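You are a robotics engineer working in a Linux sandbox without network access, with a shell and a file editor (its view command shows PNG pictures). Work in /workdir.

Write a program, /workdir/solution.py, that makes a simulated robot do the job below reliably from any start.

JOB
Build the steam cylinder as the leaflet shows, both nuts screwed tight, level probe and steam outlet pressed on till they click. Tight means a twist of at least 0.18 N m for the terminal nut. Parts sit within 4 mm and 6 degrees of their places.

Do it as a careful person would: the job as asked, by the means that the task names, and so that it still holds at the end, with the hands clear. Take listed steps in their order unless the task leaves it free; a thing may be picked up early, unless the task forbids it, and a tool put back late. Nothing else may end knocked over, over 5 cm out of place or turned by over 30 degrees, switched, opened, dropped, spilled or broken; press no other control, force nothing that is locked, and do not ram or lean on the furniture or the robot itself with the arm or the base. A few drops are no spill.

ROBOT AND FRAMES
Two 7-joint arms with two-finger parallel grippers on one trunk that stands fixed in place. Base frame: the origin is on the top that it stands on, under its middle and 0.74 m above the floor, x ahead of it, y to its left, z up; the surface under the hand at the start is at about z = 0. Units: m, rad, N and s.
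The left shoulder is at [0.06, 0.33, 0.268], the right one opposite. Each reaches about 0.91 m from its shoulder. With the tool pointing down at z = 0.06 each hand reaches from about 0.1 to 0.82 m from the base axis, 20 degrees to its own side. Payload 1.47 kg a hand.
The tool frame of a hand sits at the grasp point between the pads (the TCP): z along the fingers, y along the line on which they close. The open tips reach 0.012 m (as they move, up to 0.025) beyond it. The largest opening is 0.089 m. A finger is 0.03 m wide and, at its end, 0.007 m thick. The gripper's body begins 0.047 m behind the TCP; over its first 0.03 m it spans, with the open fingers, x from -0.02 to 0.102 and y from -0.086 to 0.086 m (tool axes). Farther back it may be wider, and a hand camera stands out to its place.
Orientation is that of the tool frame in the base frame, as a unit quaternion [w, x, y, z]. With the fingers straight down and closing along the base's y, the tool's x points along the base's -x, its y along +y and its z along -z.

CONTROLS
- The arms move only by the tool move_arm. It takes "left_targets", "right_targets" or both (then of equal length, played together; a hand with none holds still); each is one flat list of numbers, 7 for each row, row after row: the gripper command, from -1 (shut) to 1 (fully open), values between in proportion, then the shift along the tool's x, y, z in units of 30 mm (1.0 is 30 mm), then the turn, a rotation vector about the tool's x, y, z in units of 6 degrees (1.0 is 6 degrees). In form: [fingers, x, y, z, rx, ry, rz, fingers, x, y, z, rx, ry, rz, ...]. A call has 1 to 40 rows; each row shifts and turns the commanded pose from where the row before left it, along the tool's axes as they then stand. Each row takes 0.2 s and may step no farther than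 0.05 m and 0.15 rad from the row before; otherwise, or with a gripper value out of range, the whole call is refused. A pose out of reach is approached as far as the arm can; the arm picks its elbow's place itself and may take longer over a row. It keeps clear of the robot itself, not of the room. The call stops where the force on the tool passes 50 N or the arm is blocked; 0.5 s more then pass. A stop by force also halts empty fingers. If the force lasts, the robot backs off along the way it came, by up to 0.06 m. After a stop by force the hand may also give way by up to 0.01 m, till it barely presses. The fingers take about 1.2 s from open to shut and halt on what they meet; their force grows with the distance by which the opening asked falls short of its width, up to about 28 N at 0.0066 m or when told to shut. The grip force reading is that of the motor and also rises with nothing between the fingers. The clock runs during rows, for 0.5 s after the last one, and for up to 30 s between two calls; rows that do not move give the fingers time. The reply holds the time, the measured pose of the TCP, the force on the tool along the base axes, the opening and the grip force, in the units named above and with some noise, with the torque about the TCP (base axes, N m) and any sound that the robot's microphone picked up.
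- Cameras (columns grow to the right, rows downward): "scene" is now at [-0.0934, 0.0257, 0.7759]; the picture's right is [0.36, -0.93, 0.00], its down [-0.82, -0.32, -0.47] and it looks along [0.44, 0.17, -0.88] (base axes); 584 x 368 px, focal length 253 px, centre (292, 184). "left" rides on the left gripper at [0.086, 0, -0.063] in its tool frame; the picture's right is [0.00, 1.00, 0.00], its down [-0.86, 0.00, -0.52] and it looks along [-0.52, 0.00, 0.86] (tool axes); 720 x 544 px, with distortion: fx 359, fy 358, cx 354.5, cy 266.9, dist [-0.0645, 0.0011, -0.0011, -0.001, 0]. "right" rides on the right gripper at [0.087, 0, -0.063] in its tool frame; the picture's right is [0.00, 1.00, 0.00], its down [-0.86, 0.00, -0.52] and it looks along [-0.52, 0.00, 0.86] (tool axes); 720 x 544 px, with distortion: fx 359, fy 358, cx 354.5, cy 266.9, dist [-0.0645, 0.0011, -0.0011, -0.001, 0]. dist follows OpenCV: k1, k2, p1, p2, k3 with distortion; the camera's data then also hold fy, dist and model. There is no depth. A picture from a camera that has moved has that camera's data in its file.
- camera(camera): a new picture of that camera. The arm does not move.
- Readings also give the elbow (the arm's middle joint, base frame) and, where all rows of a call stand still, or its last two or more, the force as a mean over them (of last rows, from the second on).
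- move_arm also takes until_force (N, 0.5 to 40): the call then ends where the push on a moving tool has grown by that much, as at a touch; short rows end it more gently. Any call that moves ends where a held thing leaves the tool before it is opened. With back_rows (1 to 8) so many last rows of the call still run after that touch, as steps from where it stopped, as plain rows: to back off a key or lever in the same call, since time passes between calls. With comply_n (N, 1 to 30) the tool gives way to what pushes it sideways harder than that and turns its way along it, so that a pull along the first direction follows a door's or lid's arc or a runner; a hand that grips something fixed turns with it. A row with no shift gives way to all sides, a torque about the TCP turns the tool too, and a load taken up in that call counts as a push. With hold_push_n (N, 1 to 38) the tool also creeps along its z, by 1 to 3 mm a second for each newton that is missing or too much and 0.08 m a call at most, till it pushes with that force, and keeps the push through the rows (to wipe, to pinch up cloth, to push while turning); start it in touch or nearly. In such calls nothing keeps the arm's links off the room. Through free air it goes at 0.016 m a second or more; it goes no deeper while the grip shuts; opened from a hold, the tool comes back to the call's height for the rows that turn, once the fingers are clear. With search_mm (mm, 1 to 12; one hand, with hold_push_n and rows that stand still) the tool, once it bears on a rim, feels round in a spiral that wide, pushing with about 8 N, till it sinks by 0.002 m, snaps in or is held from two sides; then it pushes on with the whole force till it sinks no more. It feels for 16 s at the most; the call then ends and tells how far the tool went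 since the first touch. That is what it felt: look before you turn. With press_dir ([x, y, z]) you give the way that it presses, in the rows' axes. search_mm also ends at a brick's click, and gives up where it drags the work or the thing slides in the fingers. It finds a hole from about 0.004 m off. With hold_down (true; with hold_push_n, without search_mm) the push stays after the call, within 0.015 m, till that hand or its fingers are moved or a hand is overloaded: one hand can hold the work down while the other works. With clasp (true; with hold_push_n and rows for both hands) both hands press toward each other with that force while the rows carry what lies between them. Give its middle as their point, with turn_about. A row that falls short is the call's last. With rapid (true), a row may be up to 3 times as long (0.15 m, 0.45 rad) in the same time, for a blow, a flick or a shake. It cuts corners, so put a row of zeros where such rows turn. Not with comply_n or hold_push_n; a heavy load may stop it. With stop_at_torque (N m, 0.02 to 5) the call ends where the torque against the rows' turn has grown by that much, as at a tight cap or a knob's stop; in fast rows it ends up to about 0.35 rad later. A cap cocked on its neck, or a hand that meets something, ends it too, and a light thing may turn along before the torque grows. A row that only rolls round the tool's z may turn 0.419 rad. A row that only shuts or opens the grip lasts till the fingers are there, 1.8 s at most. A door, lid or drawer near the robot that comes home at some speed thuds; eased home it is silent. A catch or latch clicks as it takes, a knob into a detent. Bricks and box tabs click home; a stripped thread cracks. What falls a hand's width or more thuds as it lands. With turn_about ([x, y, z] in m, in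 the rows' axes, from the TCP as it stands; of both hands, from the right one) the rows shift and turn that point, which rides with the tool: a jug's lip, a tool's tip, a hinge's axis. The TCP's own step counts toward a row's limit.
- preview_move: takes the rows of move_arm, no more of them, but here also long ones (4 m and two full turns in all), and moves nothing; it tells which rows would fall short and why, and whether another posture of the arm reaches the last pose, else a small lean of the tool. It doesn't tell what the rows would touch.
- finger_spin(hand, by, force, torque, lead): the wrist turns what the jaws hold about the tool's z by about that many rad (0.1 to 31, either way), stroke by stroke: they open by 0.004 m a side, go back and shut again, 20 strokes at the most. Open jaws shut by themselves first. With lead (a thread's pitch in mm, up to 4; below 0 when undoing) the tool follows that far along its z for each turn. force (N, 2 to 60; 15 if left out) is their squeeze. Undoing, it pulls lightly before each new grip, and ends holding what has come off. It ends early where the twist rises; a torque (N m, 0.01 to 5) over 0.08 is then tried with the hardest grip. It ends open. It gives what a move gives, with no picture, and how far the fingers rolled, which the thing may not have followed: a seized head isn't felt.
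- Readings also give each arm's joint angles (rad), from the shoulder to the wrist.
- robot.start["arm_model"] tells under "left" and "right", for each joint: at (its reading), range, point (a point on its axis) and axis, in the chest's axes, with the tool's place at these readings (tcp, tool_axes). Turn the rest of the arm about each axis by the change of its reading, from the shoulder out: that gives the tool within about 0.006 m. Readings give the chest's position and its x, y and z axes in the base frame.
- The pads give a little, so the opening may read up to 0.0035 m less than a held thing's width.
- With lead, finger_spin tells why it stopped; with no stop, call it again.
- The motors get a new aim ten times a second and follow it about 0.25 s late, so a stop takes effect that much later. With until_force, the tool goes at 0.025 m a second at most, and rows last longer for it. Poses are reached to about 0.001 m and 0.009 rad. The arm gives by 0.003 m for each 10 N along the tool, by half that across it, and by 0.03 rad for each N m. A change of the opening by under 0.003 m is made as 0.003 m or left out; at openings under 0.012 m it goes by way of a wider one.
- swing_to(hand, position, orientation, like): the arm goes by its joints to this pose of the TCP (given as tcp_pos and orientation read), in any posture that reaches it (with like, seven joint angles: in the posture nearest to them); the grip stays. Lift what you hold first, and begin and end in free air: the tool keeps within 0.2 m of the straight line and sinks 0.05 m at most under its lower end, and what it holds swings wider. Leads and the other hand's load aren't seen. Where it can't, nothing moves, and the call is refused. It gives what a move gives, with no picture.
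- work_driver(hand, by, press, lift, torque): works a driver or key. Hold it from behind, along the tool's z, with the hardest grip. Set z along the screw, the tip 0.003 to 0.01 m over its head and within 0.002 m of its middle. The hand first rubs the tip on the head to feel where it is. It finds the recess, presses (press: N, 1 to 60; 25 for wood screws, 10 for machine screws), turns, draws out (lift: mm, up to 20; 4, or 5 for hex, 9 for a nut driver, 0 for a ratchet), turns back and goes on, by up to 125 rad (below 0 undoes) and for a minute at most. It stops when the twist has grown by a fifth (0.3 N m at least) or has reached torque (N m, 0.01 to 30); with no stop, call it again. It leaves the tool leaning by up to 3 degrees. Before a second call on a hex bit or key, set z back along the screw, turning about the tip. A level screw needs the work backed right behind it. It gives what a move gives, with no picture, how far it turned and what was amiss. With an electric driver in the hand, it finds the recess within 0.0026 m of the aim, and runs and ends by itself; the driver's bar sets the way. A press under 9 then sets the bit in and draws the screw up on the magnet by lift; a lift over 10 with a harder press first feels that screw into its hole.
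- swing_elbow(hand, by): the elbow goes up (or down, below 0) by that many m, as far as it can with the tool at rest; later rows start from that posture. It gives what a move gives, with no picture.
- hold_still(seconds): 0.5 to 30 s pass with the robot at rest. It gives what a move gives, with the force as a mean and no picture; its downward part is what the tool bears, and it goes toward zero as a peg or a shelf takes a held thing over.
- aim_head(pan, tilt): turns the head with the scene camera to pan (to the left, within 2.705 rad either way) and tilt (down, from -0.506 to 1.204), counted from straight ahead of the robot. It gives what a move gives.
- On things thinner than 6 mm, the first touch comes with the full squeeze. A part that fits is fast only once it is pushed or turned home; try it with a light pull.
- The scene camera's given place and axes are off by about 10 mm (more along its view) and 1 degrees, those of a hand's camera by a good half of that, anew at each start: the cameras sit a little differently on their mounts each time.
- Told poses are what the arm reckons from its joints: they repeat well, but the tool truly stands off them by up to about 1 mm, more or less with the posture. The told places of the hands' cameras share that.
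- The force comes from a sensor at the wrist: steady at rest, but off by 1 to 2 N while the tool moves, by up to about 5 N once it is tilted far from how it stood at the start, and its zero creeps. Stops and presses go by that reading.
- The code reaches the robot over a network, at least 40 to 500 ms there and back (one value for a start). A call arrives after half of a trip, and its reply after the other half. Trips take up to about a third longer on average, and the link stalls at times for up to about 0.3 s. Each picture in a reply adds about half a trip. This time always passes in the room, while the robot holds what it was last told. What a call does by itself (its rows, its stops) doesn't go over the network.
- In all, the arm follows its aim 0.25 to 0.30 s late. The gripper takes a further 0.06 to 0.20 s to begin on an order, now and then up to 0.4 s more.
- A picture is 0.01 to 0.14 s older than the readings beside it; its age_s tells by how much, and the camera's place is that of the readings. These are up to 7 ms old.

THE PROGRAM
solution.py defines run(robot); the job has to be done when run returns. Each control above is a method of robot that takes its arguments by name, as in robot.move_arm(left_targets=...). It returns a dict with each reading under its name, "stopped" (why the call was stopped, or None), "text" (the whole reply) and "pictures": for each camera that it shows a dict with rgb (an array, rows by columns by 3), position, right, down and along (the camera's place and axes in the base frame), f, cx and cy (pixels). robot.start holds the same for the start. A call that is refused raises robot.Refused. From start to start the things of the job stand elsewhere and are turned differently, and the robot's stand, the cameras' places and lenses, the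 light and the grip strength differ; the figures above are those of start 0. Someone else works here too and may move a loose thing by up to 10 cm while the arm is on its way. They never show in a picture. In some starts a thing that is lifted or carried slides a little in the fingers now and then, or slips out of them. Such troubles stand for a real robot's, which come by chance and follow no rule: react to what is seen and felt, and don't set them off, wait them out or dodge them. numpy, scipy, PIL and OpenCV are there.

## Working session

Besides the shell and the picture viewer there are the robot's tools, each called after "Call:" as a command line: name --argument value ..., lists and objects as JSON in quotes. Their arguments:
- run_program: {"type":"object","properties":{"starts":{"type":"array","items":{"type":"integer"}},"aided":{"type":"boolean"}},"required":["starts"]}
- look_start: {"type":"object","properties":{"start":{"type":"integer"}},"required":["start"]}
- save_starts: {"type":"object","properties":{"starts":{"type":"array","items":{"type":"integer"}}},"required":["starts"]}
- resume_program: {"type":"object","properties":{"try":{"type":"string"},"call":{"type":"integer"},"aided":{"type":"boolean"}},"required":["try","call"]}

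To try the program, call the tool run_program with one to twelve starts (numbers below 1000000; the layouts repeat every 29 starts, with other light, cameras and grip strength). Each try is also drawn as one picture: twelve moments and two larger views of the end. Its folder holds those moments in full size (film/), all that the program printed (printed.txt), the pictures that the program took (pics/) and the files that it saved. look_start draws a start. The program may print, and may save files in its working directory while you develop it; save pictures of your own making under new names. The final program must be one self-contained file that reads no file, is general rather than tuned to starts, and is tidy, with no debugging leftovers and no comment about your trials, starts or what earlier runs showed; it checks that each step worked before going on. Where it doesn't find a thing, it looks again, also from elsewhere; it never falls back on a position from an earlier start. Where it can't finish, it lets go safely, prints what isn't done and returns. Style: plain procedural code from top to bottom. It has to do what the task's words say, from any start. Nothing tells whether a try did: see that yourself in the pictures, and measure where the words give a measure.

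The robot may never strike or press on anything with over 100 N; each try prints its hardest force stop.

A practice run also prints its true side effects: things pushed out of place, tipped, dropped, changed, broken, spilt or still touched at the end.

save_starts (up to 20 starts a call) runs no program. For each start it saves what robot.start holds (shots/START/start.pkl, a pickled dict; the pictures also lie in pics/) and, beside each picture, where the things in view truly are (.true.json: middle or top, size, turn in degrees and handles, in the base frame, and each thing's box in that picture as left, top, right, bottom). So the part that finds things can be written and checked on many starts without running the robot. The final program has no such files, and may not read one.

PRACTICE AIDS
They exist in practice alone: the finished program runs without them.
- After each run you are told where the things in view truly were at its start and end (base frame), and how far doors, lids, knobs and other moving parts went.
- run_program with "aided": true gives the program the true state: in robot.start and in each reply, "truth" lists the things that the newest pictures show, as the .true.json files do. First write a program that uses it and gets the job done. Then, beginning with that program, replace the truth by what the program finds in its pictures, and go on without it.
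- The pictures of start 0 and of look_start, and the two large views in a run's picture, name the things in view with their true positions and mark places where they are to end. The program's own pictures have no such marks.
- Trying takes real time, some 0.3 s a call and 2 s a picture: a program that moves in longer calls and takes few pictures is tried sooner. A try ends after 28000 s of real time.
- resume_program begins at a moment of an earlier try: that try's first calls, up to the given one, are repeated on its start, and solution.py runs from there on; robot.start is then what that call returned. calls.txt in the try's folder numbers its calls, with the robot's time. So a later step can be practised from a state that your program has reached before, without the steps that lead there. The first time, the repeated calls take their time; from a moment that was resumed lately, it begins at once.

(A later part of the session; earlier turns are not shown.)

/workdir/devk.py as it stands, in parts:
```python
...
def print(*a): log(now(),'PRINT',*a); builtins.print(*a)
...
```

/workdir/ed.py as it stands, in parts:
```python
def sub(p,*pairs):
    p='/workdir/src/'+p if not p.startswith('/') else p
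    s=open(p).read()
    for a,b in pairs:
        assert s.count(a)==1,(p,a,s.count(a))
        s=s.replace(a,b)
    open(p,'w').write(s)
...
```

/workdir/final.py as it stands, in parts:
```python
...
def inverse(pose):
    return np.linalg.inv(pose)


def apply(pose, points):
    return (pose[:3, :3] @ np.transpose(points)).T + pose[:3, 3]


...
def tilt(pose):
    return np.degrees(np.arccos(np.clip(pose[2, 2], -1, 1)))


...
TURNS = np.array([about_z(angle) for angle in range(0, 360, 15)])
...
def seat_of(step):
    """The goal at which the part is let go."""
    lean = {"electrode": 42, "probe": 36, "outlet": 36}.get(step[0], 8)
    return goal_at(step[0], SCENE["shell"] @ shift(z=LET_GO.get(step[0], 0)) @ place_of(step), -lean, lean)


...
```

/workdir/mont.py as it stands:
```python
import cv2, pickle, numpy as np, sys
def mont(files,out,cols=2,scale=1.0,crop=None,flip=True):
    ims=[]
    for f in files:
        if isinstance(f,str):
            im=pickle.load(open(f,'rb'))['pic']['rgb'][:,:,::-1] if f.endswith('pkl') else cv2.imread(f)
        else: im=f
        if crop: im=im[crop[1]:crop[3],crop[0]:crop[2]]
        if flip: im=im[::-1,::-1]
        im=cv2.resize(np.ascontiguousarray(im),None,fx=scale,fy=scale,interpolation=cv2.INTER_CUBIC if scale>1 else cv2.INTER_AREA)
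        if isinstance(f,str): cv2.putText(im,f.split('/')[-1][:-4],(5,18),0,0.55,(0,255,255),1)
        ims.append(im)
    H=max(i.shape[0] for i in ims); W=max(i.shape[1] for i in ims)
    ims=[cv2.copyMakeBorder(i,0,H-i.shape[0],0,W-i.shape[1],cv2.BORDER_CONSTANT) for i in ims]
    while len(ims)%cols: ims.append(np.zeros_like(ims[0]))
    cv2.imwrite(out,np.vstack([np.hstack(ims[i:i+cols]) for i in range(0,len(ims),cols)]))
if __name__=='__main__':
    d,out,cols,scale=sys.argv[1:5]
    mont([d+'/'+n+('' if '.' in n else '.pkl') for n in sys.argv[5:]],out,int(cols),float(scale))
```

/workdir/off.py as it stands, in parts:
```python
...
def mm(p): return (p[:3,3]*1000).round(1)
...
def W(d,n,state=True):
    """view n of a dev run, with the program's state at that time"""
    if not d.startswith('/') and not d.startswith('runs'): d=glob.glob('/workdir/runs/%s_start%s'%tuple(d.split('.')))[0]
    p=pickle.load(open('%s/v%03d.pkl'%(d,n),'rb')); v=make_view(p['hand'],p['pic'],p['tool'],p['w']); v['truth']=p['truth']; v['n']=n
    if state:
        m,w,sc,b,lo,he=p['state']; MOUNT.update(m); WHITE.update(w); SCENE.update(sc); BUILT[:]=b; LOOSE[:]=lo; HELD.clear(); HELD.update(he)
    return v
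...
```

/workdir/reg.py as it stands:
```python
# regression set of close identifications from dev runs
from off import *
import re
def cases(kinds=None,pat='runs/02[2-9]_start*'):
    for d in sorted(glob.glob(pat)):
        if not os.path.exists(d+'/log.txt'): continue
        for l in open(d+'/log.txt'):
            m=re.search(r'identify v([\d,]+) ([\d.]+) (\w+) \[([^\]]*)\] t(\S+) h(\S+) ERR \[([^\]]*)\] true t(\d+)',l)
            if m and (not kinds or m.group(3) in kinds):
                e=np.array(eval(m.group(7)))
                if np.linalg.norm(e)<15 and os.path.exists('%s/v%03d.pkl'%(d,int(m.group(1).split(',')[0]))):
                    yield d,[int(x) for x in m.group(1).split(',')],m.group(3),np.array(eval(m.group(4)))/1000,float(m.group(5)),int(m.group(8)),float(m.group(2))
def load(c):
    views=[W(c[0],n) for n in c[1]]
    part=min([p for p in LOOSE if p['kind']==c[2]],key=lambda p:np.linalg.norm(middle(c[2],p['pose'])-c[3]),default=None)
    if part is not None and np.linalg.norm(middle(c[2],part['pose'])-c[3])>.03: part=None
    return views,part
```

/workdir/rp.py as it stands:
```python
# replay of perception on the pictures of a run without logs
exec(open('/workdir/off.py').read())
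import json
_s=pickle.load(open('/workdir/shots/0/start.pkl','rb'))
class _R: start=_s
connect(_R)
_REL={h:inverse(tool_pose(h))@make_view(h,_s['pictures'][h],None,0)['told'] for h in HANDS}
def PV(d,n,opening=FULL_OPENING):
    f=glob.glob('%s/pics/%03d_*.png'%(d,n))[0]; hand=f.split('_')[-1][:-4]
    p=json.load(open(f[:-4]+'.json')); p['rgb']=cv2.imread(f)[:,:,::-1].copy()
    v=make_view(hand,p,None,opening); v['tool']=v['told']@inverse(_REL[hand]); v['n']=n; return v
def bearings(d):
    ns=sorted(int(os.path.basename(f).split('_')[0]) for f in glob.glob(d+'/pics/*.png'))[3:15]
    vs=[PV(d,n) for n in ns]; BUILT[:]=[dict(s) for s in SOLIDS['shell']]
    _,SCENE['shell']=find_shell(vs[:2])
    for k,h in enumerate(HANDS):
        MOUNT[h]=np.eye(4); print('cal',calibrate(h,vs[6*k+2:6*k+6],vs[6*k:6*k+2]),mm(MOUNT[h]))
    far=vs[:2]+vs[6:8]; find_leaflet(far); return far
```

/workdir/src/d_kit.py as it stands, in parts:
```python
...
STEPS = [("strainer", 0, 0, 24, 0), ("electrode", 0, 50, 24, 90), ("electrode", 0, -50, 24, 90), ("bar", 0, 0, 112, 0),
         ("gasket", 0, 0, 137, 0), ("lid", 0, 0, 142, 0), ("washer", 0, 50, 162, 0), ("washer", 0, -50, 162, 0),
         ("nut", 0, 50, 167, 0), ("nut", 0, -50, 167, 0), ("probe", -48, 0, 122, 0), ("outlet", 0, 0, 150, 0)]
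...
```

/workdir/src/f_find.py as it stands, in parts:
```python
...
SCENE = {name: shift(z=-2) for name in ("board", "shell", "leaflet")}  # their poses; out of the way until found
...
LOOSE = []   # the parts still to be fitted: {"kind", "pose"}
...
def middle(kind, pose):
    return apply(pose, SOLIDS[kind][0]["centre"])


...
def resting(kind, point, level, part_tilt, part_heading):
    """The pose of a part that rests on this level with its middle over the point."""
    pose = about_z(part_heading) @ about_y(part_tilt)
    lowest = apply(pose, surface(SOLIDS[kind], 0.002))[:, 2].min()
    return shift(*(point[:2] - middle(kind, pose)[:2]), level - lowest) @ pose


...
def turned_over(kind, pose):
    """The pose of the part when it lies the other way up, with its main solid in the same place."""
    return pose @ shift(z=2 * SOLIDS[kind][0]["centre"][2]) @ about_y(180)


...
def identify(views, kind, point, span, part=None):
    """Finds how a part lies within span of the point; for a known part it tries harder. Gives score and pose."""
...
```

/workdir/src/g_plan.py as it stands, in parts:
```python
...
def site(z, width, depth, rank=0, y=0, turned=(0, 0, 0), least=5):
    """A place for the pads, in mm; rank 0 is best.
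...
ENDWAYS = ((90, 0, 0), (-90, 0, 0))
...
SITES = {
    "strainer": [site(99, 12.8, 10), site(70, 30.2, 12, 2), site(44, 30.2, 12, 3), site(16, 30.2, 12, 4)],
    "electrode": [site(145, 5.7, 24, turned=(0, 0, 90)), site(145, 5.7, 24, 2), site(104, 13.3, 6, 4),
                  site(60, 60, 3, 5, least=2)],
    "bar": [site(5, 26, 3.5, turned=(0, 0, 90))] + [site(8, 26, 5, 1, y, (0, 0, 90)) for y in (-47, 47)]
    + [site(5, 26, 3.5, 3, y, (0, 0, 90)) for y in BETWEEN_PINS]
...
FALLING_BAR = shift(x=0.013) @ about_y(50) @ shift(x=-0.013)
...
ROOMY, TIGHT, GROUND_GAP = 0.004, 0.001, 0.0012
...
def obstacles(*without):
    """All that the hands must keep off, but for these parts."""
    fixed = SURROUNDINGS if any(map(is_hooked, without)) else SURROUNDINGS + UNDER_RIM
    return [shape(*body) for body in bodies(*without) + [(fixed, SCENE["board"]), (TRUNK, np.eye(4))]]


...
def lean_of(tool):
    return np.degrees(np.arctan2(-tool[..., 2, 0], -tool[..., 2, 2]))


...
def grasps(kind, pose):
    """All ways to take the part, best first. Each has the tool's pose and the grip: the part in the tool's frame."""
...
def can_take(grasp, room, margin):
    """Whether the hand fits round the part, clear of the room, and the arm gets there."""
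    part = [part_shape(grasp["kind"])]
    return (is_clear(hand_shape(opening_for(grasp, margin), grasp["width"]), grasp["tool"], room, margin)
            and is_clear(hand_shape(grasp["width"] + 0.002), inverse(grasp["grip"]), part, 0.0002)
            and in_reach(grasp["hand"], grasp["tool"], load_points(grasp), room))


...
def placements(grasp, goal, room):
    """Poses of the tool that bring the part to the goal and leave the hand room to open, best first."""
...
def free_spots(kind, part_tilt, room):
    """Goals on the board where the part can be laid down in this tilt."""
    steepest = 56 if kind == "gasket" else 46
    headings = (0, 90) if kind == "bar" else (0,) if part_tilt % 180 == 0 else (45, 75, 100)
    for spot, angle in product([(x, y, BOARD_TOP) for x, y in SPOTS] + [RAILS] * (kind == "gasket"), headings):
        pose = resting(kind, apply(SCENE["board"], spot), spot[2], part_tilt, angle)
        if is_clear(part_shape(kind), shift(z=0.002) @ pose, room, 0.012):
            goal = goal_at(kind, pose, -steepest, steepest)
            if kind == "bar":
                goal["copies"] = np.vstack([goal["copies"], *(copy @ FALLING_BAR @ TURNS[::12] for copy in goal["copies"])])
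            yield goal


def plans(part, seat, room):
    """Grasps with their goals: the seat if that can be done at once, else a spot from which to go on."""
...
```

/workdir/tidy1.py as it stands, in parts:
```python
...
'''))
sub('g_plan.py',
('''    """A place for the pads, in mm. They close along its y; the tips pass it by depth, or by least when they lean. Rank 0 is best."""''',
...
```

```bash
cd /workdir; cat > t106.py <<'E'
exec(open('/workdir/rp.py').read())
def show(pose):
    part=dict(kind='bar',pose=pose); room=obstacles(part); t=time.time(); n=0
    gs=[g for g in grasps('bar',pose) if can_take(g,room,TIGHT)]; print('   takeable',len(gs),sorted({(g['width'],round(lean_of(g['tool'])),round(float(g['tool'][2,1]),1)) for g in gs})[:8])
    for g,goal in islice(plans(part,seat_of(STEPS[3]),room),2):
        tool=next(placements(g,goal,room)); n+=1
        print('  ',g['hand'],g['width'],'lean',round(lean_of(g['tool'])),'slope %.2f'%g['tool'][2,1],mm(g['tool']),mm(g['pad']),'%.3f'%g['opening'],'->',mm(goal['pose']),mm(tool),tool[:3,2],round(time.time()-t))
    if not n: print('   none',round(time.time()-t))
SITES['bar']+=[site(5,10,0,5,y,ENDWAYS[0]) for y in (-58,58)]+[site(5,26,3.5,5,y,(0,0,90)) for y in (-58,58)]
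for r,ns in (('051.1080',(105,106)),('051.1083',(79,80)),('051.1085',(87,88)),('051.1087',(114,115)),('032.33',(89,90))):
    vs=[W(r,n) for n in ns]
    tr=[t for t in vs[0]['truth'] if 'bar' in t['name']][0]
    W(r,ns[-1]+1); ps=[p for p in LOOSE if p['kind']=='bar']
    if not ps: print(r,'no pose'); continue
    q=ps[0]['pose']; LOOSE[:]=[p for p in LOOSE if p['kind']!='bar']
    ends=apply(inverse(SCENE['shell'])@q,[[0,-.063,.005],[0,.063,.005]])*1000
    print(r,tr['centre'],(middle('bar',q)*1000).round(),ends.round().tolist(),q[:3,2])
    show(turned_over('bar',q) if tilt(q)>90 else q)
E
python3 t106.py
```

```text
051.1080 [0.318, 0.186, 0.072] [317. 185.  73.] [[-44.0, -38.0, 28.0], [-29.0, 49.0, 118.0]] [-0.11 -0.71  0.7 ]
   takeable 0 []
   none 6
051.1083 [0.384, 0.078, 0.077] [384.  78.  78.] [[10.0, -42.0, 123.0], [48.0, 37.0, 32.0]] [ 0.95 -0.17  0.25]
   takeable 2 [(0.01, 0, 0.2)]
   none 12
051.1085 [0.38, 0.175, 0.078] [380. 174.  79.] [[39.0, 35.0, 32.0], [12.0, -45.0, 126.0]] [ 0.98 -0.14  0.17]
   takeable 0 []
   none 6
051.1087 [0.32, 0.043, 0.086] [321.  43.  87.] [[-23.0, -50.0, 147.0], [-48.0, -23.0, 27.0]] [-0.64  0.7   0.3 ]
   takeable 0 []
   none 4
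032.33 [0.395, 0.221, 0.084] [396. 220.  87.] [[51.0, -38.0, 142.0], [29.0, 19.0, 32.0]] [-0.8   0.46  0.39]
   takeable 0 []
   none 4
```

```bash
cd /workdir && python3 - <<'E'
from ed import *
sub('g_plan.py',('''                goal["copies"] = np.vstack([goal["copies"], *(copy @ FALLING_BAR @ TURNS[::12] for copy in goal["copies"])])
''','''                falling = [copy @ FALLING_BAR @ TURNS[::12] for copy in goal["copies"]]
                goal["copies"] = np.vstack([goal["copies"], *falling])
'''))
E
python3 build.py; awk 'length>120' final.py; diff final_048.py final.py; cp allmock.out allmock_048.out; (bash allmock.sh > allmock.out 2>&1; cat allmock.out; echo; head -29 allmock_048.out | awk '{print $2":"$NF}' | tr '\n' ' ')
```

```text
365c365
< BOARD_TOP, LID_TOP = 0.012, 0.148
---
> BOARD_TOP, PLATES_TOP, LID_TOP = 0.012, 0.111, 0.148
388c388
<     "bar": [box(-13, 13, -63, 63, 0, 10)] + [tube(9.4, 9.9, 10, y=y) for y in (-50, 0, 50)],
---
>     "bar": [box(-13, 13, -63, 63, 0, 10)] + [tube(9.4, z, z + 0.1, y=y) for y in (-50, 0, 50) for z in (0, 9.9)],
427c427
<     "bar": (((0, 5),), ()),
---
>     "bar": (((0, 5), (90, 5)), ()),
723a724,726
>     if kind == "bar" and np.linalg.norm(point[:2] - SCENE["shell"][:2, 3]) < 0.05:  # rolled over beside the pins
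>         rests += [(resting(kind, point, PLATES_TOP + lift, roll, heading(SCENE["shell"][:3, 0])), TIPPED)
>                   for lift in (0, 0.007) for roll in range(0, 180, 15)]
952a956
> BETWEEN_PINS = (-25, 25, -22, 22, -28, 28)
958c962,963
<     + [site(5, 26, 3.5, 3, y, (0, 0, 90)) for y in (-25, 25)],
---
>     + [site(5, 26, 3.5, 3, y, (0, 0, 90)) for y in BETWEEN_PINS]
>     + [site(5, 10, 0, 4, y, ENDWAYS[0]) for y in BETWEEN_PINS],
970c975
< MOST_SLOPE = 0.35  # of the line on which the fingers close
---
> MOST_SLOPE = dict.fromkeys(SITES, 0.35) | {"bar": 0.72}  # of the line on which the fingers close
977a983,985
> # Held by its faces, the bar is set on one long edge, leaning so far that it falls flat.
> FALLING_BAR = shift(x=0.013) @ about_y(50) @ shift(x=-0.013)
> 
1117c1125
<         if abs(frame[2, 1]) > MOST_SLOPE or fingerprint(facing) in tried:
---
>         if abs(frame[2, 1]) > MOST_SLOPE[kind] or fingerprint(facing) in tried:
1162c1170,1171
<     tools = tools[(abs(tools[:, 2, 1]) < MOST_SLOPE) & (lean_of(tools) > lowest) & (lean_of(tools) < highest)]
---
>     slopes, leans = abs(tools[:, 2, 1]), lean_of(tools)
>     tools = tools[(slopes < MOST_SLOPE[grasp["kind"]]) & (leans > lowest) & (leans < highest)]
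1190c1199,1203
<             yield goal_at(kind, pose, -steepest, steepest)
---
>             goal = goal_at(kind, pose, -steepest, steepest)
>             if kind == "bar":
>                 falling = [copy @ FALLING_BAR @ TURNS[::12] for copy in goal["copies"]]
>                 goal["copies"] = np.vstack([goal["copies"], *falling])
>             yield goal
1575a1589,1590
>     if abs(AIM[hand][2, 1]) > 0.5:  # one finger lies under the part
>         glide(hand, AIM[hand] @ shift(z=-0.02))
layout 0 robot time 1151 calls 491 cpu 23 picks 15 
layout 1 robot time 1269 calls 559 cpu 27 picks 17 
layout 2 robot time 1168 calls 495 cpu 22 picks 15 
layout 3 robot time 1168 calls 497 cpu 24 picks 15 
layout 4 robot time 1257 calls 548 cpu 33 picks 18 
layout 5 robot time 1175 calls 502 cpu 20 picks 15 
layout 6 robot time 1157 calls 492 cpu 20 picks 15 
layout 7 robot time 1238 calls 533 cpu 29 picks 17 
layout 8 robot time 1152 calls 489 cpu 20 picks 15 
layout 9 robot time 1147 calls 484 cpu 21 picks 15 
layout 10 robot time 1186 calls 507 cpu 25 picks 15 
layout 11 robot time 1256 calls 546 cpu 31 picks 17 
layout 12 robot time 1273 calls 553 cpu 35 picks 18 
layout 13 robot time 1168 calls 496 cpu 20 picks 15 
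layout 14 robot time 1163 calls 498 cpu 20 picks 15 
layout 15 robot time 1172 calls 503 cpu 21 picks 15 
layout 16 robot time 1240 calls 530 cpu 23 picks 16 
layout 17 robot time 1182 calls 507 cpu 23 picks 15 
layout 18 robot time 1229 calls 535 cpu 24 picks 16 
layout 19 robot time 1211 calls 521 cpu 37 picks 16 
layout 20 robot time 1215 calls 523 cpu 28 picks 16 
layout 21 robot time 1172 calls 503 cpu 23 picks 15 
layout 22 robot time 1132 calls 469 cpu 20 picks 14 
layout 23 robot time 1167 calls 502 cpu 22 picks 15 
layout 24 robot time 1143 calls 485 cpu 22 picks 15 
layout 25 robot time 1210 calls 520 cpu 23 picks 16 
layout 26 robot time 1164 calls 500 cpu 22 picks 15 
layout 27 robot time 1156 calls 490 cpu 23 picks 15 
layout 28 robot time 1153 calls 489 cpu 22 picks 15 

0:15 1:17 2:15 3:15 4:18 5:15 6:15 7:17 8:15 9:15 10:15 11:17 12:18 13:15 14:15 15:15 16:16 17:15 18:16 19:16 20:16 21:15 22:14 23:15 24:15 25:16 26:15 27:15 28:15 
```

```bash
cd /workdir && cat > t107.py <<'E'
from reg import *
import off
n=0;bad=0;t=time.time()
for c in list(cases(['bar'],'runs/0[34]*_start*'))[int(sys.argv[1])::2]:
    try: views,part=load(c)
    except Exception as e: continue
    if part is None: part=dict(kind='bar',pose=resting('bar',c[3]+[.003,-.004,0],.012,0,0))
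    s,p=identify(views,'bar',middle('bar',part['pose']),.014,part); n+=1
    tr=[x for x in views[0]['truth'] if 'bar' in x['name']][0]
    e=np.linalg.norm(middle('bar',p)-tr['centre'])*1000; dt=abs(min(tilt(p),180-tilt(p))-min(tr['tilt'],180-tr['tilt']))
    if e>3.5 or dt>6 or s<c[6]-.1: bad+=1; print(c[0],c[1],'old %.2f new %.2f'%(c[6],s),'err %.1f'%e,'tilt',round(tilt(p)),tr['tilt'],tr['centre'])
print(n,bad,round(time.time()-t))
E
(timeout 560 python3 t107.py 0 > a.txt 2>&1 &  timeout 560 python3 t107.py 1 > b.txt 2>&1; wait); cat a.txt b.txt
```

```text
runs/032_start33 [68, 69] old 0.41 new 0.41 err 1.9 tilt 11 147 [0.357, 0.231, 0.14]
runs/032_start33 [81, 82] old 0.63 new 0.06 err 69.8 tilt 0 67 [0.395, 0.221, 0.084]
runs/032_start33 [97, 98] old 0.61 new 0.06 err 69.3 tilt 0 67 [0.395, 0.221, 0.084]
runs/036_start21 [62, 63] old 0.49 new 0.02 err 47.6 tilt 90 139 [0.371, 0.201, 0.069]
runs/036_start23 [65, 66] old 0.36 new 0.09 err 70.5 tilt 0 90 [0.416, 0.169, 0.087]
86 5 167
runs/036_start21 [54, 55] old 0.57 new 0.02 err 56.5 tilt 0 139 [0.371, 0.201, 0.069]
runs/036_start23 [57, 58] old 0.42 new 0.07 err 70.5 tilt 0 90 [0.416, 0.169, 0.087]
runs/036_start23 [73, 74] old 0.37 new 0.09 err 70.6 tilt 0 90 [0.416, 0.169, 0.087]
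86 3 124
```

```bash
cd /workdir && cp final.py solution.py && cp final.py final_052.py && rm -rf src_052 && cp -r src src_052 && python3 -c "import solution"
```

```text
(no output)
```

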